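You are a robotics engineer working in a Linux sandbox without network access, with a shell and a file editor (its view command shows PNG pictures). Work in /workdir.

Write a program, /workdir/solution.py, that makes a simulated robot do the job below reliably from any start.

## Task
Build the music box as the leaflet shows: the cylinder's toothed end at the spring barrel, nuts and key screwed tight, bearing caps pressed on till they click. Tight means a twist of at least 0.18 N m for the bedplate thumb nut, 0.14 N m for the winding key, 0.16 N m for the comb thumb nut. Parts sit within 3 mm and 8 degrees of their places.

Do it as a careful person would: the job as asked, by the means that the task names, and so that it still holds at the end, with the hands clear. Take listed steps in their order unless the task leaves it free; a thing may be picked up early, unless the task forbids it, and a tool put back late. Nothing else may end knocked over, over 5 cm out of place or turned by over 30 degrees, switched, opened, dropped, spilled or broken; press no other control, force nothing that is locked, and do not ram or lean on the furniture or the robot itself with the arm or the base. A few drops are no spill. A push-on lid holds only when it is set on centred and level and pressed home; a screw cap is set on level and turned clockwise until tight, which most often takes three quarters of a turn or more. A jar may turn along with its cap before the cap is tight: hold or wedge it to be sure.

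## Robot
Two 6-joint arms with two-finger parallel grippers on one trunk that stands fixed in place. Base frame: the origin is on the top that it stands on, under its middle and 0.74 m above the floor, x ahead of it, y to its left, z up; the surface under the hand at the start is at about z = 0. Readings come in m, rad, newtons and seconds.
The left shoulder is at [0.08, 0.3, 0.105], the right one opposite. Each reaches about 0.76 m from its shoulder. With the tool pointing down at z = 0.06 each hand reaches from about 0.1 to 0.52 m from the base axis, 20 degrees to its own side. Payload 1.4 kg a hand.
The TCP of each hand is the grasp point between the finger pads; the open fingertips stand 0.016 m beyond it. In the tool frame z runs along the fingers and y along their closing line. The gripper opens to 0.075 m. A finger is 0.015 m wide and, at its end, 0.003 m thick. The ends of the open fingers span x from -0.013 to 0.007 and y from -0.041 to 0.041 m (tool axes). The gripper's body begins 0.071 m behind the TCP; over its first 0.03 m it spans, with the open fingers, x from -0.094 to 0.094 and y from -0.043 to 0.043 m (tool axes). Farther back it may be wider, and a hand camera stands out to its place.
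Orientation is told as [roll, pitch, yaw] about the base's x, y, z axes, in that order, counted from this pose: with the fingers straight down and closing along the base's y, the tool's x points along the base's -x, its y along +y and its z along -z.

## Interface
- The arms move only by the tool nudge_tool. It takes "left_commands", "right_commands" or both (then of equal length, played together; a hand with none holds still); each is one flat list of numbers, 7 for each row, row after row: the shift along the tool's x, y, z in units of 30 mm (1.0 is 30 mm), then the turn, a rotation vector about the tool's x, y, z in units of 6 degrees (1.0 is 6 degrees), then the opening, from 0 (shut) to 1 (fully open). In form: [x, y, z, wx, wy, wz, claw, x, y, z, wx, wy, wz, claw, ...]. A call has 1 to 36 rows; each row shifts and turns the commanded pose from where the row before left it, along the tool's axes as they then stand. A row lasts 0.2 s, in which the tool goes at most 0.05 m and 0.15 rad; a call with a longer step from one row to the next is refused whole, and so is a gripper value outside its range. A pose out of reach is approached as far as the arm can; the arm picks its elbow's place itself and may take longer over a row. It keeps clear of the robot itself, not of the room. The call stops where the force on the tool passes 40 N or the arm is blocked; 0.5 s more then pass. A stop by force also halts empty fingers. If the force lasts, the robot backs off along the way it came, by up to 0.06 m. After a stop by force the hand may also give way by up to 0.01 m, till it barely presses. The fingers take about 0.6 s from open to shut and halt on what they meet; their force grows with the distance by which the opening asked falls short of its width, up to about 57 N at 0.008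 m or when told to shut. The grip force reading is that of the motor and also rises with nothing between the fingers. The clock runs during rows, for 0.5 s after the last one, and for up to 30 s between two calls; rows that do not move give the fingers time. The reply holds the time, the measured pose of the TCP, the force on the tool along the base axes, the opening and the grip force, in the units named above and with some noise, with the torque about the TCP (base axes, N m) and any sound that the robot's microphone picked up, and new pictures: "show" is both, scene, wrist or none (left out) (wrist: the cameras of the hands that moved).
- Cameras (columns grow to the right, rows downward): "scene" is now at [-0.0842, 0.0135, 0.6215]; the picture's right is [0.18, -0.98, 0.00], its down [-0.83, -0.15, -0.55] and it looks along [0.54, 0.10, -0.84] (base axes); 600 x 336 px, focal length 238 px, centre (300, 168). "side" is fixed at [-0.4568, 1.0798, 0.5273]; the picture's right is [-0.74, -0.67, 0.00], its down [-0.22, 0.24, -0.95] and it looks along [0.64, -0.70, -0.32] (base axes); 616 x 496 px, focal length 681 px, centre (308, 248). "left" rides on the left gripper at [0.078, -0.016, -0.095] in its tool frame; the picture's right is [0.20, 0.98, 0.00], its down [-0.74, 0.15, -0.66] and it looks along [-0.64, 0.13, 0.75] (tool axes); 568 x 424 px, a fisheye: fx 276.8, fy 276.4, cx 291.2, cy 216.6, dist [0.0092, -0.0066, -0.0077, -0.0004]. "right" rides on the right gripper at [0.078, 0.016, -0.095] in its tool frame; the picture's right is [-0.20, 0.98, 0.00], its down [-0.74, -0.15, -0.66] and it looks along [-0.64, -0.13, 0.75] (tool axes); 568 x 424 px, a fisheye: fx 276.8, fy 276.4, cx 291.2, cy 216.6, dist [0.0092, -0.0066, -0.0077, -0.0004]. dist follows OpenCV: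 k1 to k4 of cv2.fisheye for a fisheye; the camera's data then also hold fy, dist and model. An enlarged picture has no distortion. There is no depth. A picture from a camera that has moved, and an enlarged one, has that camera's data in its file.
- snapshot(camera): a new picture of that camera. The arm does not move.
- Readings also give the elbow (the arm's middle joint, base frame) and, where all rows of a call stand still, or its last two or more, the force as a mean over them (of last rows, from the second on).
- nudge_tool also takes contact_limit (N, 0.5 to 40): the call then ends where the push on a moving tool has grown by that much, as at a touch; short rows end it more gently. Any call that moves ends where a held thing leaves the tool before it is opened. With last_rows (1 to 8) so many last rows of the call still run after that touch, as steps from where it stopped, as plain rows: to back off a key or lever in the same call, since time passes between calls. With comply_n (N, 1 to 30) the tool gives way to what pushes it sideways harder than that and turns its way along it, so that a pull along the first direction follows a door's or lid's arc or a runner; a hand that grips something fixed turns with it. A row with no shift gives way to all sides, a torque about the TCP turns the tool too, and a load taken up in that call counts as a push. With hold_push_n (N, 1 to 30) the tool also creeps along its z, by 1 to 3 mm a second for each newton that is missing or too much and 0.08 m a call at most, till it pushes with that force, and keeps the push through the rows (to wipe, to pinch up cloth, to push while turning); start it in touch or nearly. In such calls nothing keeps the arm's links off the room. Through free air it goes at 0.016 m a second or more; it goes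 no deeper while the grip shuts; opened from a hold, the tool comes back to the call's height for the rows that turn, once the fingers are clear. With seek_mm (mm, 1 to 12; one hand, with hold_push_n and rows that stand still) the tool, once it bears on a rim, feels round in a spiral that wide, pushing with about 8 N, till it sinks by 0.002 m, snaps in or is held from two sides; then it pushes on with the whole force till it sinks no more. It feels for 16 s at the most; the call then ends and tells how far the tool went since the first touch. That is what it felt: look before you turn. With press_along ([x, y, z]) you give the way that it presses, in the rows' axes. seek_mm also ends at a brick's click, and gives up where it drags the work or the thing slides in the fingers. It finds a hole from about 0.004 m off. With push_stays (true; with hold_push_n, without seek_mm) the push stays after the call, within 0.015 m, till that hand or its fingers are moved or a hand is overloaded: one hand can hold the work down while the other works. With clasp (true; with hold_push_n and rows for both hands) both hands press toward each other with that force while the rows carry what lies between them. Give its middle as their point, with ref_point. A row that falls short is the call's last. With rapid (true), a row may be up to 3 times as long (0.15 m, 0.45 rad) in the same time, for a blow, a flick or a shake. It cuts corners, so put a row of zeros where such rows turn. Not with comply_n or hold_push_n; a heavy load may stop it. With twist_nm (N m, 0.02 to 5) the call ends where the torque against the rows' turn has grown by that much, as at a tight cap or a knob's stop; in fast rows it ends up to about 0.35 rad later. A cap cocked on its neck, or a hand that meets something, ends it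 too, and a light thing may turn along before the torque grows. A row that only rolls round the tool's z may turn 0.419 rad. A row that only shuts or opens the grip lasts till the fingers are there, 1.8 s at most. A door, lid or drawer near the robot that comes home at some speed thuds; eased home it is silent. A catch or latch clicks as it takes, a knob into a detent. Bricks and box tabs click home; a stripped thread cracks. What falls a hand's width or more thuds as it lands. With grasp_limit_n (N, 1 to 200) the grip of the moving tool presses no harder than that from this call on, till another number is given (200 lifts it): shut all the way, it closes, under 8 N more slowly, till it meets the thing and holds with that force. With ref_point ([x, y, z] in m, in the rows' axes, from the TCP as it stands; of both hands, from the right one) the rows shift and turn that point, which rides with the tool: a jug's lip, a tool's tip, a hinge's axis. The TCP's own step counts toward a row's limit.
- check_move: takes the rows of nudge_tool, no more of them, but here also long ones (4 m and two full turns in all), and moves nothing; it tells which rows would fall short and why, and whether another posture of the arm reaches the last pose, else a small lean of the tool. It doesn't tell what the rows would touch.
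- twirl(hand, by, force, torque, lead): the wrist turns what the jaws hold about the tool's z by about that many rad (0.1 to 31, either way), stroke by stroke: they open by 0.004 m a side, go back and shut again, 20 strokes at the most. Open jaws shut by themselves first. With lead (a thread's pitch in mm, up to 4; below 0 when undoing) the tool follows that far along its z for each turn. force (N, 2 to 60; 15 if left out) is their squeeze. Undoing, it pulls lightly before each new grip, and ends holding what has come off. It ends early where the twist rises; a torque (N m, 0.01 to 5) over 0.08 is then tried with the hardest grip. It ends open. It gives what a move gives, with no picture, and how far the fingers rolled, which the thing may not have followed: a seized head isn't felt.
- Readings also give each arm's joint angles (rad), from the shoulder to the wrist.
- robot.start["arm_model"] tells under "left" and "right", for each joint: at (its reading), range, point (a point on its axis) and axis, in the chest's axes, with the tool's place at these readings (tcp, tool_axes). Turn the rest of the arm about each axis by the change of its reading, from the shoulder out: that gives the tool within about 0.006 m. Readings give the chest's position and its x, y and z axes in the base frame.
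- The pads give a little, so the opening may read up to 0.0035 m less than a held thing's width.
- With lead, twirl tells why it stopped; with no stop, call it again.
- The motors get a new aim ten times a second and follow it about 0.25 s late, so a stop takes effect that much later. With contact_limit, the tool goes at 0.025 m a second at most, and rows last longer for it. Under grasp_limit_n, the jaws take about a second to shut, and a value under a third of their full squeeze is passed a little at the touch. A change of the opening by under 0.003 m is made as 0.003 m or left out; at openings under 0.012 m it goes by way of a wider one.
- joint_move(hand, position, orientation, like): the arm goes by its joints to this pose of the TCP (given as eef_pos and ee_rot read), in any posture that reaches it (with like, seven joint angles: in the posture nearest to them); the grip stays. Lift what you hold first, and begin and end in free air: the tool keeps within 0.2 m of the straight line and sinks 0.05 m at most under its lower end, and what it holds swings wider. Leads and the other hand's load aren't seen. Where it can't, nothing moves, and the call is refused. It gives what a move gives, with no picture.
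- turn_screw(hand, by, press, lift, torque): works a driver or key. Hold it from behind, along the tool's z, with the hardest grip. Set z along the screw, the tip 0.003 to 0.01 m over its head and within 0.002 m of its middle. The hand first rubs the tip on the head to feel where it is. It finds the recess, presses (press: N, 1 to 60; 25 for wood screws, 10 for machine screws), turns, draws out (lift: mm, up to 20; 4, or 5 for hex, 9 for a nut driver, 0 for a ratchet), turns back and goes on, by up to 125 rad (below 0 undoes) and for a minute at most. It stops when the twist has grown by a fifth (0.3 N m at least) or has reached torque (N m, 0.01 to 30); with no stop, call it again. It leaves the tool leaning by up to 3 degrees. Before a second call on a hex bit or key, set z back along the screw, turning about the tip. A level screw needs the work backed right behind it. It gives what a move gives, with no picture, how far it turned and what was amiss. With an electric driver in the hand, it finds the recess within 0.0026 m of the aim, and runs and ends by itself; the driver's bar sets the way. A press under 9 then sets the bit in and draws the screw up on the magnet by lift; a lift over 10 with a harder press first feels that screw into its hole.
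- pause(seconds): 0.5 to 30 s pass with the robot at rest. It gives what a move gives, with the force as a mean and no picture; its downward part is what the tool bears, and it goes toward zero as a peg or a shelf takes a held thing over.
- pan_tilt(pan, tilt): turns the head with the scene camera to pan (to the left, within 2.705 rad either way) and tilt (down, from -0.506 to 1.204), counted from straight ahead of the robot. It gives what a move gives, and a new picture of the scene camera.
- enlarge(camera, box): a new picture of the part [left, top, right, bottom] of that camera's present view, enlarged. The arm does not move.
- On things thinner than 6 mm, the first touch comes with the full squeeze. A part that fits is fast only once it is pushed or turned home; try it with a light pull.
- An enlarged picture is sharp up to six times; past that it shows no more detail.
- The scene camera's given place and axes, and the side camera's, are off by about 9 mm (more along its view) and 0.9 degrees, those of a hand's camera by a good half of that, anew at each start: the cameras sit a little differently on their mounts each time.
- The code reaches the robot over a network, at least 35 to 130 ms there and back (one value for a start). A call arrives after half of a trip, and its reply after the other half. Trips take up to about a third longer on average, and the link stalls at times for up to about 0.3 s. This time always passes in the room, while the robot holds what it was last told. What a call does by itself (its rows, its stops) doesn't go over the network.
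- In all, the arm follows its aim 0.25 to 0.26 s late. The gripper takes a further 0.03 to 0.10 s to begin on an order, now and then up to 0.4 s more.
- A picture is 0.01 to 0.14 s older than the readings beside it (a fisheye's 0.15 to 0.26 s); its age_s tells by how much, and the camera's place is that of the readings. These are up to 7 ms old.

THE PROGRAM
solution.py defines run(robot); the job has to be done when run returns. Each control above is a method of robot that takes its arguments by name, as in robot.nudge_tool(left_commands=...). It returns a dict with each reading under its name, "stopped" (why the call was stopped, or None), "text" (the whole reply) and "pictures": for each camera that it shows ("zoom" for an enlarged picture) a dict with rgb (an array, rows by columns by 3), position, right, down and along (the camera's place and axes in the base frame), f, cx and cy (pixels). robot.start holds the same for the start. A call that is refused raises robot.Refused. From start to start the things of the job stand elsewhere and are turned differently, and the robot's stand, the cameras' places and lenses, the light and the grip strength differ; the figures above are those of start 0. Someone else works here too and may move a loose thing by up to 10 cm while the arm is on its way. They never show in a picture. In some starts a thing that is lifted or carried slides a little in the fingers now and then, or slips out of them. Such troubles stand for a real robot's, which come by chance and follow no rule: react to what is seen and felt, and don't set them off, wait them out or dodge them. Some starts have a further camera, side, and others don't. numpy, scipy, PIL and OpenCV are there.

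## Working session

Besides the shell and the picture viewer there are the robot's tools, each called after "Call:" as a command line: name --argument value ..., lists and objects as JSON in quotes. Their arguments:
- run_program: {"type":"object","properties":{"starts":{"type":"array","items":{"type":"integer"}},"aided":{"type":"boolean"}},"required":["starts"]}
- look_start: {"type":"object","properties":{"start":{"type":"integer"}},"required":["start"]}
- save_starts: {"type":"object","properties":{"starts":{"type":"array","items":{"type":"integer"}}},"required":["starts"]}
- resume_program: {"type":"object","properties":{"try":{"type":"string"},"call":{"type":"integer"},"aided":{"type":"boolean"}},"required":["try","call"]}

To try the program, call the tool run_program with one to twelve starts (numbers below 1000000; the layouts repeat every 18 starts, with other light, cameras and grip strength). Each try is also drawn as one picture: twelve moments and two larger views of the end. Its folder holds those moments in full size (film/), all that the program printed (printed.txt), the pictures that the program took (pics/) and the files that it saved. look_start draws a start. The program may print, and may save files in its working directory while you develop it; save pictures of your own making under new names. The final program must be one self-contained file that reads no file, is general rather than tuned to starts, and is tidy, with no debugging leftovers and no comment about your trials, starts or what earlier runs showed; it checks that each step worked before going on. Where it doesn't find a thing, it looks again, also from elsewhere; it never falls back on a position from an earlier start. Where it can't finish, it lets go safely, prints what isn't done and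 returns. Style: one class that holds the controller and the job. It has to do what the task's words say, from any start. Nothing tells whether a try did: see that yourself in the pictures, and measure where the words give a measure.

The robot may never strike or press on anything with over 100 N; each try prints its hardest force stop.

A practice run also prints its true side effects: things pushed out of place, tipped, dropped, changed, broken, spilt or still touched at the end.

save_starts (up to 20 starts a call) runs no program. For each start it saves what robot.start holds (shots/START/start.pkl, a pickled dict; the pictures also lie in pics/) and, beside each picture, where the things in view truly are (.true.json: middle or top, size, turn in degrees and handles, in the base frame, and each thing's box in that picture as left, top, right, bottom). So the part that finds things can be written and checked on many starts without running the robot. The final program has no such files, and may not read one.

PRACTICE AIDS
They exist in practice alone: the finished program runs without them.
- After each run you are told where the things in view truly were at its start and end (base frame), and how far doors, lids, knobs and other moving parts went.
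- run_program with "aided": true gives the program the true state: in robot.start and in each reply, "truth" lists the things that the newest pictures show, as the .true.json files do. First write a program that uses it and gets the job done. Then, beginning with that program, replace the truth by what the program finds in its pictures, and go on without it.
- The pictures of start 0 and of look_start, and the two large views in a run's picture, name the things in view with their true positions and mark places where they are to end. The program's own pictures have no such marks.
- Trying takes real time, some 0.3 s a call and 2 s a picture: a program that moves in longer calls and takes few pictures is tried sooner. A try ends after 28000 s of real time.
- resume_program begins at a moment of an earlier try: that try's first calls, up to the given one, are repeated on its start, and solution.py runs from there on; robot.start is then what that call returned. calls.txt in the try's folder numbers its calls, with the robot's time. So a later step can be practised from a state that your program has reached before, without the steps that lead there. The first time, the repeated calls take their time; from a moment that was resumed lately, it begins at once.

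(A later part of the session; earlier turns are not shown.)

```bash
cd /workdir; cat src/80_act.py
```

```text
    # ------------------------------------------------------------------------------------------------ handling

    def middle(self, thing):
        return apply(self.place_of(thing), thing.model.middle)

    def study(self, arm, thing):
        """Measures a loose thing in the picture that was just taken, and enlarged. If it is not as expected, it is
        looked for afresh in that picture, along with what it may have been mistaken for."""
        if thing.fallen and self.lies_otherwise(arm, thing):
            return False
        close = self.zoom(arm, self.middle(thing), max(0.00014, thing.model.radius / 260))
        if self.measure(arm, thing, close, 0.55):
            if not self.wrong_way(arm, close, thing, self.expect(arm, thing)[0]):
                return True
            M = self.place_of(thing)
            self.put(thing, M @ reversal(thing, M), 0.005, 0.05)
            return False
        for other in self.things[1:]:
            if other.state == 'loose' and (np.linalg.norm(self.middle(other) - self.middle(thing)) < 0.04
                                           or 'bell' in other.kind and 'bell' in thing.kind and not thing.fallen):
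                other.state = 'lost'
        self.scan(arm)
        return False

    def lies_otherwise(self, arm, thing):
        """Tries every way in which a thing can rest. True if it is seen to lie in another one than was thought."""
        spot, (seen, H) = self.middle(thing), self.expect(arm, thing)
        close, cover = self.zoom(arm, spot, max(0.00025, thing.model.radius / 150)), self.cover(arm, thing)
        floor = [floor for floor in self.floors([thing]) if floor.height < max(spot[2], 0.001)][-1]
        thought = self.search_fit(thing.model, close, seen, H @ self.doubt @ H.T + spread([0.001] * 3, [0.02] * 3), cover)
        self.rate(arm, close, thing, thought, cover, floor, 0)
        best = max([self.try_spot(arm, close, thing, spot, rest, floor) for rest in thing.rests], key=lambda fit: fit.merit)
        turned_by = np.linalg.norm((thought.pose @ thing.likes - best.pose)[:, :3, :3], axis=(1, 2)).min() / np.sqrt(2)
        if best.quality > GOOD_FIT and best.merit > (1.06 if turned_by > 0.3 else 1.3) * thought.merit:
            self.note_found(arm, thing, best)
            return True
        return False

    def clear_way(self, arm):
        for other in self.arms.values():
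            if other is not arm:
                self.park(other)

    def grasp(self, thing, carry):
        return slewed(self.at_rest(thing) @ carry.like @ carry.grip.pose, carry.slew)

    def take(self, thing, carry):
        """Picks a thing up. False if the plan has to be made again."""
        arm, grip = carry.arm, carry.grip
        self.clear_way(arm)
        arm.opening = min(1.0, (grip.width + CLEAR) / FULL_OPENING)
        goal = self.grasp(thing, carry)
        far = [back for back in (75, 55) if comfort(arm.name, self.joints_for(arm, self.within_reach(arm, goal @ at(z=-back)))) > 0.01]
        for back in far[:1] + [32]:
            if not (self.travel(arm, self.within_reach(arm, goal @ at(z=-back)), look=True) and self.study(arm, thing)):
                return self.failed(arm, goal)
            goal = self.grasp(thing, carry)
            if comfort(arm.name, self.joints_for(arm, goal)) < 0:
                return self.failed(arm, goal)
        hover, before = self.hover(arm, goal), self.within_reach(arm, goal @ at(z=-28))
        if not (self.settle(arm, before, within=(0.003, 0.003, 0.005, 0.04, 0.04, 0.04), tries=2) < 4
                and self.drive(arm, self.line_to(arm, shifted(hover, 0.002 * Z)), 0.4)
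                and self.settle(arm, hover, 0.013 * Z, (0.0012, 0.0012, 0.002, 0.02, 0.02, 0.03), tries=3) < 4):
            self.let_go(arm, grip.width)
            return self.failed(arm, goal)
        for attempt in range(3):
            over = (self.tool(arm) - goal)[2, 3]
            if attempt and -0.002 < over < 0.004:
                break
            self.dip(arm, over, attempt > 0)
        lift = 0.02 if self.place_of(thing)[2, 3] < 0.025 else 0.045
        before = self.tool(arm)
        self.grip(arm, 0)
        width = self.width(arm) + 0.0015
        square = abs(width - grip.width) < 0.004
        if not (square or carry.slew and width > 0.007):
            self.let_go(arm, grip.width)
            return self.failed(arm, goal)
        self.hold(arm, thing, inv(before) @ self.place_of(thing), Record(pose=carry.like @ grip.pose, width=max(width, grip.width)))
        self.drive(arm, self.line_to(arm, self.within_reach(arm, shifted(self.tool(arm), lift * Z))), 0.4, look=True, free=False)
        return self.see_held(arm) and square

    def failed(self, arm, G):
        """Remembers a pose of the tool that did not work, so that later plans avoid it."""
        self.failures.append((arm, G))
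        return False

    def hold(self, arm, thing, in_hand, grip):
        """Notes that the fingers have centred and squared a thing between them."""
        miss = gap(np.eye(4), in_hand @ grip.pose) * [1, 0, 1, 0, 1, 0]
        thing.host, thing.state, arm.held, arm.grip = arm, 'held', thing, grip
        thing.home = inv(self.mount(arm)) @ nudged(np.eye(4), miss) @ inv(grip.pose)
        self.error(thing.name)[:] = 0
        self.loosen(arm, 1.0)

    def loosen(self, arm, factor):
        """Allows for the held thing to lie differently in the fingers."""
        thing, frame = arm.held, adjoint(arm.grip.pose @ at(z=10))
        thing.home = nudged(thing.home, self.error(thing.name))
        self.believe(thing.name, frame @ spread(0.0015 * factor, 0.0004, 0.0015 * factor, 0.015, 0.025 * factor, 0.015) @ frame.T
                     + spread([0] * 5, thing.wobble))

    def see_held(self, arm, close=None):
        """Measures the held thing in the fingers. False if it does not show; if they have closed, it is lost."""
        thing = arm.held
        if self.width(arm) < 0.005:
            self.put(thing, self.place_of(thing), 0.03, 0.3)
            upset(thing)
            arm.held = None
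            return False
        close = close or self.zoom(arm, self.middle(thing), max(0.00012, thing.model.radius / 260))
        for factor in (2, 5, 1):
            if self.measure(arm, thing, close):
                return True
            self.loosen(arm, factor)
        return False

    def let_go(self, arm, width, back=0.03):
        """Opens the fingers and draws them off."""
        arm.held = None
        self.grip(arm, width + CLEAR)
        self.drive(arm, self.line_to(arm, self.within_reach(arm, self.tool(arm) @ at(z=-back / MM))), 0.5, look=True, free=False)

    def seat_pose(self, step, variant):
        return self.place_of(self.first(step.host)) @ self.seats(step, step.thing)[variant]

    def see_box(self, arm, step, close):
        """Measures what a step's part is fitted to. If none of it is as expected, the base may have been shifted."""
        hosts = [self.base] + [thing for thing in (self.bedplate, self.first('governor'))
                               if thing.state == 'fitted' and thing is not step.thing and thing.kind in ('bedplate', step.host)]
        for shift in (0.003, 0.008, None):
            if any([self.measure(arm, host, close, 0.4) for host in hosts]):
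                return True
            if shift:
                self.unsettle(self.base.name, spread(shift, shift, 0, 0, 0, 6 * shift))
        self.box_astray = True
        return False

    def find_box(self):
        """Looks for the box with the head, after it was not seen in its place. The leaflet stays where it stood."""
        leaflet = self.place_of(self.base) @ self.leaflet.pose
        self.unsettle(self.base.name, spread(0.025, 0.025, 0, 0, 0, 0.2))
        self.box_astray = not any(self.measure(eye, self.base, eye.view, 0.55)
                                  and self.measure(eye, self.base, self.zoom(eye, self.middle(self.base), 0.0005), 0.55)
                                  for eye in itertools.islice(self.looks(), 5))
        self.leaflet.pose = inv(self.place_of(self.base)) @ leaflet

    def sight(self, arm, step, variant):
        """Measures the held thing and its host in one picture."""
        close = self.zoom(arm, apply(self.seat_pose(step, variant), Z * step.depth), 0.00016)
        return self.see_box(arm, step, close) & self.see_held(arm, close)

    def offset(self, arm, seat):
        """How far the held thing is from its seat, along and about the axes of the room."""
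        M = self.place_of(arm.held)
        return np.r_[M[:3, 3] - seat[:3, 3], turn_vector(M[:3, :3] @ seat[:3, :3].T)]

    def shoulder_step(self, arm, depth):
        """The turn of the shoulder that sinks the TCP by depth."""
        G, points, _ = forward(arm.name, arm.q)
        return np.eye(6)[1] * depth / ((G[:3, 3] - points[1]) @ heading(arm.q[0]))

    def hover(self, arm, goal):
        """The pose just over goal from which the shoulder alone leads there; the other joints then stay as they are."""
        return self.tool(arm, self.joints_for(arm, goal) - self.shoulder_step(arm, 0.005))

    def dip(self, arm, depth, free=False):
        self.drive(arm, [arm.q + self.shoulder_step(arm, depth)], 0.3, free=free)

    def line_up(self, arm, step, variant, beyond):
        """Holds the part just over its seat, or beyond it as the camera looks, so that the shoulder alone will lower
        it into the mouth. False if that cannot be seen to be so."""
        size = arm.held.model.radius
        within = np.r_[0.0006, 0.0006, 0.0015, [min(0.025, 0.002 / size)] * 2, 0.0007 / size]
        if len(arm.held.likes) > 8 and arm.held.kind != 'cylinder' or step.free:
            within[5] = 0.08
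        for attempt in range(5):
            if not self.sight(arm, step, variant):
                return False
            inside, seat = self.in_hand(arm), self.seat_pose(step, variant)
            aside = beyond * unit((seat - self.camera(arm))[:3, 3] * [1, 1, 0])
            goal, before = self.hover(arm, shifted(seat, aside + Z * (step.depth - 0.001)) @ inv(inside)), arm.q
            miss = self.settle(arm, goal, inside[:3, 3], within)
            if miss > BLOCKED:
                return False
            if attempt and np.abs(arm.q - before).max() < 0.008 * attempt and miss < 1 + 0.3 * attempt:
                return True
            self.play(arm, [], look=True)
        return miss < 4

    def lower(self, arm, step, variant):
        """Lets the lined-up part down. True if it went as far as it should without force."""
        seat, mouth = self.seat_pose(step, variant), max(step.depth - 0.004, step.stop + 0.002)
        self.dip(arm, self.offset(arm, seat)[2] - max(step.stop - 0.001, step.depth - 0.007))
        if self.offset(arm, seat)[2] > mouth and all(self.bear(arm, arm.held.weight + force, seat) > mouth for force in (3, 6)):
            return False
        if step.click:
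            return True
        arm.push = 0
        goal = shifted(seat, self.offset(arm, seat)[:3] * [0.5, 0.5, 0] + Z * (step.stop - 0.002))
        self.drive(arm, self.line_to(arm, goal @ inv(self.in_hand(arm))), 0.25, free=False)
        return any(self.bear(arm, arm.held.weight + force, seat) < step.stop + 0.002 for force in (3, 6, 9))

    def bear(self, arm, force, seat):
        """Presses the held part down with about force, and gives its height over the seat."""
        arm.push = force
        self.drive(arm, [arm.q], 0.15, free=False)
        return self.offset(arm, seat)[2]

    def press(self, arm, seat):
        """Presses a cap harder and harder until it clicks."""
        for force in (6, 10, 14, 18, 22, 26, 30, 35):
            if self.snapped or self.bear(arm, force, seat) > 0.0035 and force > 10:
                break
        return self.snapped

    def insert(self, step, carry):
        """Takes the held part to its seat and leaves it there. True if it is seen to sit right."""
        arm, thing, variant = carry.arm, step.thing, self.best_seat(carry.arm, step, carry.grip.width)
        if variant is None:
            return self.failed(arm, carry.goal @ carry.grip.pose)
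        goal = self.seat_pose(step, variant) @ inv(self.in_hand(arm))
        if not (self.travel(arm, shifted(goal, Z * (step.depth + 0.01)), look=True) and self.mate(arm, step, variant)):
            return self.failed(arm, goal)
        self.put(thing, shifted(self.seats(step, thing)[variant], Z * step.stop), 0.001, 0.03, self.first(step.host), (0.0015, 0.02))
        step.rise = step.stop
        self.let_go(arm, carry.grip.width)
        return self.sits(arm, step)

    def mate(self, arm, step, variant):
        """Lowers the held part onto its seat, aiming a little nearer or farther if it catches."""
        for beyond in np.array([0, 0, 1.2, -1.2, 2.4, -2.4]) * MM:
            if not self.line_up(arm, step, variant, beyond):
                break
            seat, self.snapped = self.seat_pose(step, variant), False
            down = self.lower(arm, step, variant) and (not step.click or self.press(arm, seat))
            if arm.push:
                self.bear(arm, step.thing.weight if down else 0, seat)
            arm.push = 0
            if down:
                return True
            self.drive(arm, self.line_to(arm, shifted(seat, Z * (step.depth + 0.012)) @ inv(self.in_hand(arm))), 0.3, True, False)
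        return False

    def sits(self, arm, step):
        """Whether the part is on its seat in the picture that was just taken; None if it does not show."""
        thing = step.thing
        close = self.zoom(arm, self.middle(thing), max(0.00016, thing.model.radius / 260))
        if not (self.see_box(arm, step, close) and self.measure(arm, thing, close, 0.4)):
            return None
        M = inv(self.place_of(thing.host)) @ self.place_of(thing)
        step.rise = M[2, 3] - step.seat[2, 3]
        swing = np.linalg.norm(M[:3, :3] - self.seats(step, thing)[:, :3, :3], axis=(1, 2)).min() / np.sqrt(2)
        askew = np.linalg.norm(M[:2, 2]) if len(self.seats(step, thing)) > 8 and thing.kind != 'cylinder' else swing
        return np.linalg.norm((M - step.seat)[:2, 3]) < 0.0025 and step.rise < step.stop + 0.002 and askew < 0.14

    def inspect(self, step):
        """Looks at a fitted part from other sides. If it does not sit right, it counts as loose or lost again."""
        thing, home, verdicts = step.thing, step.thing.home, []
        for arm in self.look_round(self.middle(thing), (0.17, 0.22), 0.02):
            self.put(thing, home, 0.002, 0.1, thing.host, (0.005, 0.1))
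            verdicts.append((self.sits(arm, step), self.place_of(thing)))
            if verdicts[-1][0]:
                return True
        seen = [place for verdict, place in verdicts if verdict is not None]
        self.put(thing, seen[-1] if seen else self.place_of(thing), 0.002, 0.05, level=(0.002, 0.05))
        upset(thing, 'loose' if seen else 'lost')
        return False

    def set_down(self, arm, step):
        """Puts the held thing on the table, where it can best be taken up again for a step."""
        thing = arm.held
        for _ in range(4):
            carries = self.plan(step, thing, self.free_places(thing))[1]
            if not carries:
                break
            goal = carries[0].goal @ carries[0].grip.pose
            there = self.travel(arm, shifted(goal, 0.014 * Z), look=True)
            if not (self.see_held(arm) or arm.held):
                return
            if there and self.settle(arm, shifted(goal, 0.008 * Z), within=(0.004, 0.004, 0.003, 0.02, 0.02, 0.06)) < 3:
                break
            self.failed(arm, goal)
        self.land(arm)

    def land(self, arm):
        """Lowers the held thing until it rests on what is under it, and lets it go."""
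        thing, world, G = arm.held, self.world(), self.tool(arm)
        while (room := self.clearances(arm, G, world).min()) > 0.0003:
            G = shifted(G, -room * Z)
        self.drive(arm, self.line_to(arm, shifted(G, -0.003 * Z)), 0.2, free=False)
        if thing.weight:
            self.bear(arm, thing.weight, G)
        arm.push = 0
        self.put(thing, resting(thing, self.place_of(thing)), 0.003, 0.08)
        self.let_go(arm, arm.grip.width)
        self.study(arm, thing)

    def shove(self, thing):
        """Pushes a thing that no grip can take a little way toward free room, with the fingers shut."""
        M, middle, world = self.place_of(thing), self.middle(thing), self.world([thing])
        tips = [*middle[:2], max(0, apply(M, thing.model.points)[:, 2].min()) + 0.004]

        def promise(way):
            rooms = [min(distance(thing.model, shifted(M, far * way), piece.model, piece.place) for piece in world) for far in (0.015, 0.04)]
            return np.mean(rooms) - 0.3 * abs(min(np.linalg.norm(middle + 0.04 * way - arm_foot(hand)) for hand in SIDE) - 0.33)

        ways = sorted(map(heading, np.arange(12) * np.pi / 6), key=promise, reverse=True)[:7]
        for way, lean, twist, arm in itertools.product(ways, (0, 0.4, -0.3), (0, 0.8, -0.8, 1.6, -1.6), self.arms.values()):
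            start = tool_pose(tips, np.arctan2(*(middle - arm_foot(arm.name))[1::-1]) + twist, lean) @ at(z=-16)
            while distance(hand_model(0), start, thing.model, M) < 0.005:
                start = shifted(start, -0.003 * way)
            path = shifted(start, np.array([0.03 * Z, 0 * Z, 0.015 * way, 0.03 * way, 0.045 * way, 0.03 * way + 0.03 * Z]))
            if (comfort(arm.name, self.joints_for(arm, path)).min() > 0.02
                    and min(self.clearances(arm, G, world, 0)[0] for G in path) > 0.002):
                self.clear_way(arm)
                self.grip(arm, 0)
                if self.travel(arm, path[0]):
                    for G in path[[1, 4, 5]]:
                        self.drive(arm, self.line_to(arm, G), 0.25, free=False)
                return

    # ------------------------------------------------------------------------------------------------ screwing

    def turning_pose(self, thing, yaw, rise=0.0):
        """The tool on a nut or key, or by rise over it, leaning so that the wrist is over the thread."""
        return tool_pose(apply(self.place_of(thing), thing.grips[0].point) + rise * Z, yaw, TURNING_LEAN) @ at(z=-13)

    def arc(self, arm, thing):
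        """The longest run of yaws, clockwise, through which a hand can turn a thing."""
        toward = np.arctan2(*(self.middle(thing) - arm_foot(arm.name))[1::-1])
        options, world = toward + np.arange(2.0, -2.01, -0.1), self.world([thing])
        poses = np.array([self.turning_pose(thing, yaw) for yaw in options])
        low, high = (comfort(arm.name, self.joints_for(arm, shifted(poses, z * Z))) for z in (0, HEADROOM))
        good = (low > 0.06) & (high > 0.03)
        good[good] = [self.clearances(arm, G, world, thing.grips[0].width + 0.01).min() > 0.002 for G in poses[good]]
        runs = [list(run) for fine, run in itertools.groupby(range(len(good)), good.__getitem__) if fine]
        return options[max(runs, key=len, default=[])]

    def roll(self, arm, thing, yaws, pace, lift=False, **options):
        """Takes the tool round a thing through the yaws; with lift, it first rises clear of it."""
        poses = [self.turning_pose(thing, yaw, HEADROOM * lift) for yaw in yaws]
        if lift:
            self.drive(arm, self.line_to(arm, poses[0]), 0.7, free=False)
        route = self.joints_for(arm, np.array(poses))
        return self.drive(arm, route, pace, free=False, **options, **({'rapid': True} if pace > 1 else {}))

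    def yaw_of(self, arm, near):
        G = self.tool(arm)
        return near + np.angle(complex(G[1, 1], -G[0, 1]) * np.exp(-1j * near))

    def twist(self, arm):
        return self.reading[arm.name + '_torque'][2]

    def wings(self, thing, arc):
        """The yaw at which to grip next: the arc's first, or the first one in line with the wings of the key. Where
        the arc is short, that may lie a little before it; the closing fingers then turn the key the rest of the way."""
        if thing.kind != 'key':
            return arc[0]
        first = max(arc[0] + 0.15, arc[-1] + np.pi + 0.15)
        return first - (first - np.arctan2(*self.place_of(thing)[1::-1, 0])) % np.pi

    def screw(self, step):
        """Turns a nut or the key home, stroke by stroke. True once it has borne well over its torque on its seat."""
        thing, width = step.thing, step.thing.grips[0].width
        arm, arc = max([(arm, self.arc(arm, thing)) for arm in self.arms.values()], key=lambda pair: len(pair[1]))
        if len(arc) < 6:
            return False
        self.clear_way(arm)
        arm.opening, lift, yaw = (width + 0.014) / FULL_OPENING, thing.kind == 'key', None
        for stroke in range(int(70 / (0.1 * len(arc)))):
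            look, start = lift or stroke % 3 == 0 or step.rise < 0.0015, min(self.wings(thing, arc), arc[0] + 0.1)
            if stroke:
                self.roll(arm, thing, np.linspace(yaw, start, 30), 3, lift, look=look)
            elif not self.travel(arm, self.turning_pose(thing, start, HEADROOM), look=True):
                return False
            if look:
                self.put(thing, nudged(thing.home, self.error(thing.name)), 0.0004, 0.15, thing.host, (0.002, 0.01))
                if not self.sits(arm, step):
                    return False
            yaw, before = start, self.wings(thing, arc)
            start = min(before, arc[0] + 0.1)
            if abs(start - yaw) > 0.25:
                continue
            if lift or not stroke:
                self.settle(arm, self.turning_pose(thing, start, HEADROOM), within=(0.003, 0.003, 0.005, 0.05, 0.05, 0.1))
                self.drive(arm, self.line_to(arm, self.turning_pose(thing, start)), 0.7)
            there = self.settle(arm, self.turning_pose(thing, start), within=(0.003, 0.003, 0.002, 0.04, 0.04, 0.2), tries=3) < 3
            if there:
                self.grip(arm, 0)
            if not (there and self.width(arm) > width - 0.005):
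                self.let_go(arm, width - 0.002)
                return self.failed(arm, self.turning_pose(thing, start))
            start, near = self.yaw_of(arm, start), step.rise < 0.0012
            end = start - np.pi if lift and start - np.pi > arc[-1] else arc[-1]
            free = self.roll(arm, thing, np.linspace(start, end, 30)[1:], 0.8 if near else 3, twist_nm=0.25)
            tight = near and not free and self.tighten(arm, thing, self.yaw_of(arm, arc.mean()), arc[-1], step.torque + 0.2)
            yaw = self.yaw_of(arm, arc.mean())
            sunk = (before - yaw) / (2 * np.pi) * PITCH
            step.rise, thing.home = step.rise - sunk, nudged(thing.home, self.error(thing.name)) @ at(0, 0, -sunk / MM, yaw - before)
            self.error(thing.name)[:] = 0
            if tight:
                self.let_go(arm, width - 0.002)
                return True
            self.grip(arm, width + 0.014)
        return False

    def tighten(self, arm, thing, start, end, torque):
        """Turns on in small steps until the wrist has felt torque twice running."""
        felt = []
        for yaw in np.arange(start, end - 0.1, -0.06)[1:14]:
            self.roll(arm, thing, [yaw], 0.6)
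            felt.append(self.twist(arm))
            if min(felt[-2:]) > torque and len(felt) > 1:
                self.roll(arm, thing, [self.yaw_of(arm, yaw) + 0.01], 0.6)
                return True
        return False
```

```bash
cd /workdir; cat src/40_parts.py
```

```text
# ---------------------------------------------------------------------------------------------------- the parts

FULL_OPENING = 0.075
CLEAR = 0.016
ROUTE_ROOM = np.array([0.025, 0.05])
ARM_DOUBTS = {'joints': spread(0.015, 0.02, 0.02, 0.06, 0.03, 0.05), 'foot': spread(0.014, [0.006] * 5),
              'mount': spread([0.006] * 3, [0.008] * 3)}
CARRY, NO_WAY = 3.0, 80.0
GOOD_FIT = 0.35
BLOCKED = 12
ROUGH = 0.15
SLOPES = np.array([(x, y, 0) for x in np.sinh(np.linspace(-2, 2, 21)) / 8 for y in np.sinh(np.linspace(-2, 2, 21)) / 8])
PITCH = 0.001
HEADROOM = 0.027
TURNING_LEAN = np.radians(14)
LEANS = (0, 10, -10, 20, -20, 30, -30, 40, -38, 48)
ROW_UNITS = np.repeat([0.03, np.radians(6)], 3)
BACKLASH = np.array([4.5, 1.5, 0.5, 0.7, 1.5, 2.2]) * 1e-3
STIFFNESS = np.array([80.0, 80, 80, 10, 10, 10])
SLACK = np.array([2.5, 2.0, 2.0, 3.0, 2.5, 3.0]) * 1e-3
LINK = np.vstack([AXES, -AXES]) * 55
CELL = 0.005
TABLE = np.stack(np.meshgrid(np.arange(-30, 160), np.arange(-200, 200), 0, indexing='ij'), -1)[:, :, 0] * CELL

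# Colours as log(R / G), log(B / G) and log(G), less those of the table: the middle and the spread of each.
COLOURS = {'table': ((0, 0, -0.1), (0.05, 0.07, 0.4)), 'steel': ((0.16, 0.27, 0.25), (0.07, 0.1, 0.35)),
           'wood': ((0.62, 0.05, -0.75), (0.14, 0.14, 0.45)), 'tan': ((0.34, -0.27, -0.1), (0.06, 0.13, 0.4)),
           'orange': ((0.66, -0.55, -0.7), (0.12, 0.22, 0.5)), 'brass': ((0.36, -0.7, -0.3), (0.09, 0.28, 0.6)),
           'red': ((0.8, 0.18, -0.5), (0.15, 0.13, 0.45)), 'black': ((0.12, 0.33, -1.0), (0.09, 0.16, 0.35)),
           'fallen steel': ((0.19, 0.17, 0.1), (0.07, 0.16, 0.45))}


def solid_model(piece, points=None):
    """Adds to a shape the surface points and the bounding sphere that collision checks use."""
    if points is None:
        points = np.vstack([outline_of(piece, eye)[0] for eye in ([1, 0.2, 1], [-0.2, 1, 1])])
        points = points[np.unique((points / 0.004).round(), axis=0, return_index=True)[1]]
    middle = (points.min(0) + points.max(0)) / 2
    return Record(**vars(piece), points=points, middle=middle, radius=np.linalg.norm(points - middle, axis=1).max())


@functools.cache
def hand_model(width):
    pieces = hand_corners(width)
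    tips = [np.linspace(a, b, 5) for piece in pieces[:4] for a, b in zip(piece, piece[4:])]
    return solid_model(join(*map(hull, pieces)), np.unique(np.vstack(pieces + tips), axis=0) * MM)


def open_hand(grip):
    return hand_model(round(min(grip.width + CLEAR, FULL_OPENING) / MM))


def distance(model, M, other, N):
    """About how far two solid models are apart, up to 0.05."""
    if np.linalg.norm(apply(M, model.middle) - apply(N, other.middle)) > model.radius + other.radius + 0.05:
        return 0.05
    return min(0.05, clearance(other.solids, apply(inv(N) @ M, model.points)).min(),
               clearance(model.solids, apply(inv(M) @ N, other.points)).min())


def rests_of(thing):
    """The ways in which a thing may be lying."""
    return thing.rests if thing.tipped else thing.rests[:1]


def upset(thing, state='lost'):
    """Notes that a thing may have fallen, so that it may lie anywhere and any way up; steel then mirrors other things."""
    thing.state, thing.fallen, thing.tipped = state, True, True
    thing.colour = 'fallen steel' if thing.colour == 'steel' else thing.colour


def folds(thing, rest):
    """In how many turns about the upright a thing that lies so looks the same."""
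    return int((thing.likes[:, :3, :3] @ rest[2, :3] @ rest[2, :3] > 0.999).sum())


def resting(thing, M, floor=0.0):
    """The pose nearest to M in which a thing can rest at the height floor."""
    up, height = max(((like[:3, :3] @ rest[2, :3], rest[2, 3]) for rest in rests_of(thing) for like in thing.likes),
                     key=lambda way: way[0] @ M[2, :3])
    axis = np.cross(up, M[2, :3])
    return pose(M[:3, :3] @ turn(unit(axis) * np.arctan2(np.linalg.norm(axis), up @ M[2, :3])), [*M[:2, 3], floor + height])


def slewed(G, angle):
    """The tool turned about the upright through its fingertips."""
    tips = G @ at(z=13)
    return pose(spin(2, angle) @ tips[..., :3, :3], tips[..., :3, 3]) @ at(z=-13)


def reversal(thing, M):
    """The half turn about the upright through its middle, for a thing at M, in its own frame."""
    return pose(p=thing.model.middle) @ pose(turn(np.pi * M[2, :3])) @ pose(p=-thing.model.middle)


def paced(aims, pace):
    """Rows along the poses in aims, all but the first, as long as pace allows, and shorter toward the end."""
    steps = np.array([gap(a, b) for a, b in zip(aims, aims[1:])])
    cost = np.maximum(np.linalg.norm(steps[:, :3], axis=1) / 0.042, np.linalg.norm(steps[:, 3:], axis=1) / 0.135) / pace
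    marks = np.r_[0, np.cumsum(cost + 1e-9)]
    stops = marks[-1] - np.r_[0, 0.3, np.arange(0.9, marks[-1], 1.0)]
    rows = []
    for stop in stops[stops > 0][::-1]:
        k = min(np.searchsorted(marks, stop) - 1, len(steps) - 1)
        rows.append(nudged(aims[k], steps[k] * (stop - marks[k]) / (marks[k + 1] - marks[k])))
    return rows


def lattice_way(start, end, free, stride, effort=900):
    """A short way over the free points of a lattice, never back along its first axis; empty if none is found."""
    weights = np.array([1.5, 1.0, 2.5, 3.0])
    moves = np.array(list(itertools.product((0, 1 + stride // 3), *[(-stride, 0, stride)] * 3)))
    queue, before = [(0.0, 0.0, tuple(start), ())], {}
    while queue and len(before) < effort:
        _, cost, node, last = heapq.heappop(queue)
        if node in before:
            continue
        before[node] = last
        if node == tuple(end):
            way = [node]
            while before[way[-1]]:
                way.append(before[way[-1]])
            return np.array(way[::-1])
        if not last or node[0] <= end[0] and free(node):
            costs = cost + np.linalg.norm(moves * weights, axis=1)
            hopes = costs + 2 * np.linalg.norm((node + moves - end) * weights, axis=1)
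            for hope, onward, near in zip(hopes.tolist(), costs.tolist(), map(tuple, (node + moves).tolist())):
                if near not in before:
                    heapq.heappush(queue, (hope, onward, near, node))
    return np.zeros((0, len(start)))


def taut(way, free):
    """A way pulled straight wherever that is free, in unit steps and without its first point."""
    straight = np.linspace(way[0], way[-1], np.abs(way[-1] - way[0]).max() + 1)[1:]
    if len(way) < 3 or all(map(free, straight[:-1])):
        return list(straight)
    bend = 1 + np.linalg.norm(way - np.linspace(way[0], way[-1], len(way)), axis=1)[1:-1].argmax()
    return taut(way[:bend + 1], free) + taut(way[bend:], free)


def fewest_joints(J, miss, scatter=0.0025):
    """The joint steps that best take out miss, where every joint that is moved adds its own scatter."""
    best = (np.inf, None)
    for used in itertools.product((False, True), repeat=6):
        step, columns = np.zeros(6), J[:, list(used)]
        if any(used):
            step[list(used)] = np.linalg.lstsq(columns, miss, rcond=None)[0]
            best = min(best, (np.sum((miss - J @ step) ** 2) + np.sum((scatter * columns) ** 2), step), key=lambda b: b[0])
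    return best[1]


HAND_HULL = hand_model(40).points[ConvexHull(hand_model(40).points).vertices]
FIXTURES = solid_model(join(rod(52, 0, 46), rim(52, 46), rod(40, 46, 98), rim(40, 98),
                            placed(rod(26, 0, 450, 30), pose(turn(-0.4 * Y), [0.012, 0, 0.07])),
                            *[placed(join(box((-38, -102, 0), (38, 102, 6), (4, 10, 0)), rod(45, 0, 150, 8)), at(60, y))
                              for y in (-300, 300)]))
LEAFLET_SHEET = placed(box((-211, 0, 0), (211, 2, 300), (40, 0, 30)), pose(turn(-0.41 * X)))
LEAFLET = solid_model(hull([(x, y, z) for x in (-215, 215) for y, z in ((-5, 0), (175, 0), (116, 280), (126, 280))]),
                      LEAFLET_SHEET.edges[:, :3])


def yaws(count):
    return pose(spin(2, np.arange(count) * 2 * np.pi / count))


def grips(width, height, ways=(0,), x=0, y=0, leans=LEANS, depth=3, final=True):
    """Ways to hold a part by a point, with the fingertips depth beyond it; final ones may seat it. A hand that leans
    far holds a little higher, to keep the corner of its fingers off what is underneath."""
    point = np.array([x, y, height]) * MM
    return [Record(pose=tool_pose(point + Z * MM * 2 * (25 < lean < 50), np.radians(way), np.radians(lean)) @ at(z=depth - 16),
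                   point=point, width=width * MM, final=final) for way in ways for lean in leans]


def end_grips(width, height, ways, x=0, y=0):
    """Holds near either end of a long part, which only serve to bring it to a better place."""
    return [grip for side in (1, -1) for grip in grips(width, height, ways, side * x, side * y, final=False)]


def ring(width, height, way=0):
    """Holds from all round one line of closing, by which a part that has tipped over is turned up a quarter at a time."""
    return grips(width, height, (way,), leans=[quarter + lean for quarter in (0, 90, 180, 270) for lean in (-20, 0, 20, 52)], final=False)


def make_things():
    def thing(kind, piece, colour, likes, holds, rings=(), tilts=(), perches=(), stand=0.0, weight=0.0, wobble=0.0, plain=1.0):
        """likes: the turns that leave it looking the same; tilts: the turns about x and y, in degrees, by which it
        rests on the table other than upright; perches: those from which it falls upright; wobble: how far it may
        rock when it lies tipped; plain: how much of its outline shows, compared with other things."""
        model = solid_model(piece)
        holds, rings = ([grip for grip in some if distance(open_hand(grip), grip.pose, model, at()) > 0] for some in (holds, rings))
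        tilts, perches = ([pose(turn(np.radians([*tilt, 0]))) for tilt in some] for some in (tilts, perches))
        tilts, perches = ([shifted(M, -Z * apply(M, model.points)[:, 2].min()) for M in some] for some in (tilts, perches))
        return Record(kind=kind, model=model, colour=colour, likes=likes, grips=holds, rings=rings, rests=[at(z=stand), *tilts],
                      perches=perches, weight=weight, wobble=wobble, plain=plain, tipped=kind == 'key', fallen=False,
                      state='lost', host=None, home=None)

    def nut(kind, piece, colour, width, tilt):
        return thing(kind, piece, colour, yaws(24), grips(width, 11), ring(width, 9.5), [(tilt, 0), (90, 0), (180, 0)])

    rolls = pose(spin(0, np.radians(np.arange(0, 360, 15))))
    lying = pose(spin(0, np.pi / 2), np.array([0, 14, 7]) * MM)
    by_wings = [grip for leans, depth in (((55, -55, 70, -70, 90, -90, 110, -110, 125, -125), 4.5), ((-41,), 1.5))
                for grip in grips(42, 21, (90,), leans=leans, depth=depth, final=False)]
    by_ends = [Record(pose=inv(lying) @ grip.pose, width=grip.width, final=False) for grip in grips(26, 7, (0, 180), y=1)]
    things = [thing('base', base_shape(), 'wood', yaws(1), [], stand=6),
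              thing('bedplate', bedplate_shape(), 'tan', yaws(1), grips(22, 12, (0, 180), y=-37), weight=8.0),
              thing('cylinder', cylinder_shape(), 'brass', rolls, grips(30, -3, (0, 180)) + end_grips(30, -3, (0, 180), 30), stand=18.4),
              thing('comb', comb_shape(), 'steel', yaws(1), grips(22, 7.5, (0, 180)) + end_grips(22, 7.5, (0, 180), 35)),
              thing('governor', governor_shape(), 'black', yaws(4), grips(22, 18), ring(22, 15), [(90, 0)]),
              thing('barrel', barrel_shape(), 'orange', yaws(24), grips(44, 9), ring(44, 12), [(90, 0)]),
              thing('fan', fan_shape(), 'brass', yaws(2), grips(13, 7) + grips(40, 7, (90,), final=False), ring(40, 7, 90),
                    [(90, 0)], wobble=0.2),
              thing('key', key_shape(), 'steel', yaws(2), grips(14, 17), by_wings + by_ends, [(90, 0)], wobble=0.1, plain=0.6)]
    for _ in range(2):
        things += [nut('bedplate nut', nut_shape(13.0, 7.3, 3.33), 'black', 26, 51), nut('comb nut', nut_shape(), 'brass', 23, 57),
                   thing('cap', cap_shape(), 'red', yaws(2), grips(17, 8, (90,)) + grips(35, 8) + end_grips(17, 8, (90,), y=10),
                         ring(17, 7.5, 90) + ring(35, 7.5), [(0, 90), (90, 0), (180, 0)])]
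    things += [thing(size + ' bell', bell_shape(radius), 'steel', yaws(24), grips(14, 21),
                     ring(14, 23.5) + grips(14, 23.5, leans=(tilt - 38, 50 - tilt), final=False) + ring(2 * radius, 1.5),
                     [(tilt, 0), (180, 0)], [(42, 0)])
               for size, radius, tilt in (('large', 25, 131), ('middle', 21.5, 125), ('small', 18, 118))]
    for number, one in enumerate(things):
        one.name = (one.kind, number)
    return things


def step(kind, host, seat, depth, torque=0.0, click=False, free=False):
    """One step of the leaflet. depth: how far over its seat a part first meets its host; free: any turn about z will do."""
    return Record(kind=kind, host=host, seat=seat, depth=depth * MM, torque=torque, click=click, free=free,
                  stop=0.006 if torque else 0.004 if click else 0.0, thing=None, rise=None, done=False)


def make_steps():
    sides = (-1, 1)
    return [step('bedplate', 'base', at(0, -20, 23), 19.3),
            *[step('bedplate nut', 'base', at(100 * side, -57, 28), 14.3, 0.18) for side in sides],
            step('cylinder', 'bedplate', at(0, 13, 29.3), 19),
            *[step('cap', 'bedplate', at(66 * side, 13, 39), 6, click=True) for side in sides],
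            step('comb', 'bedplate', at(0, -37, 28), 24),
            *[step('comb nut', 'bedplate', at(37 * side, -37, 40), 12, 0.16) for side in sides],
            step('governor', 'bedplate', at(101, 27, 5), 8), step('barrel', 'bedplate', at(-101, 27, 5), 37),
            step('fan', 'governor', at(0, 0, 30), 17, free=True),
            step('key', 'bedplate', at(-101, 27, 29), 13, 0.14, free=True),
            *[step(size + ' bell', 'base', at(x, 67, 69), 28.5) for size, x in (('large', -62), ('middle', 0), ('small', 56))]]
```

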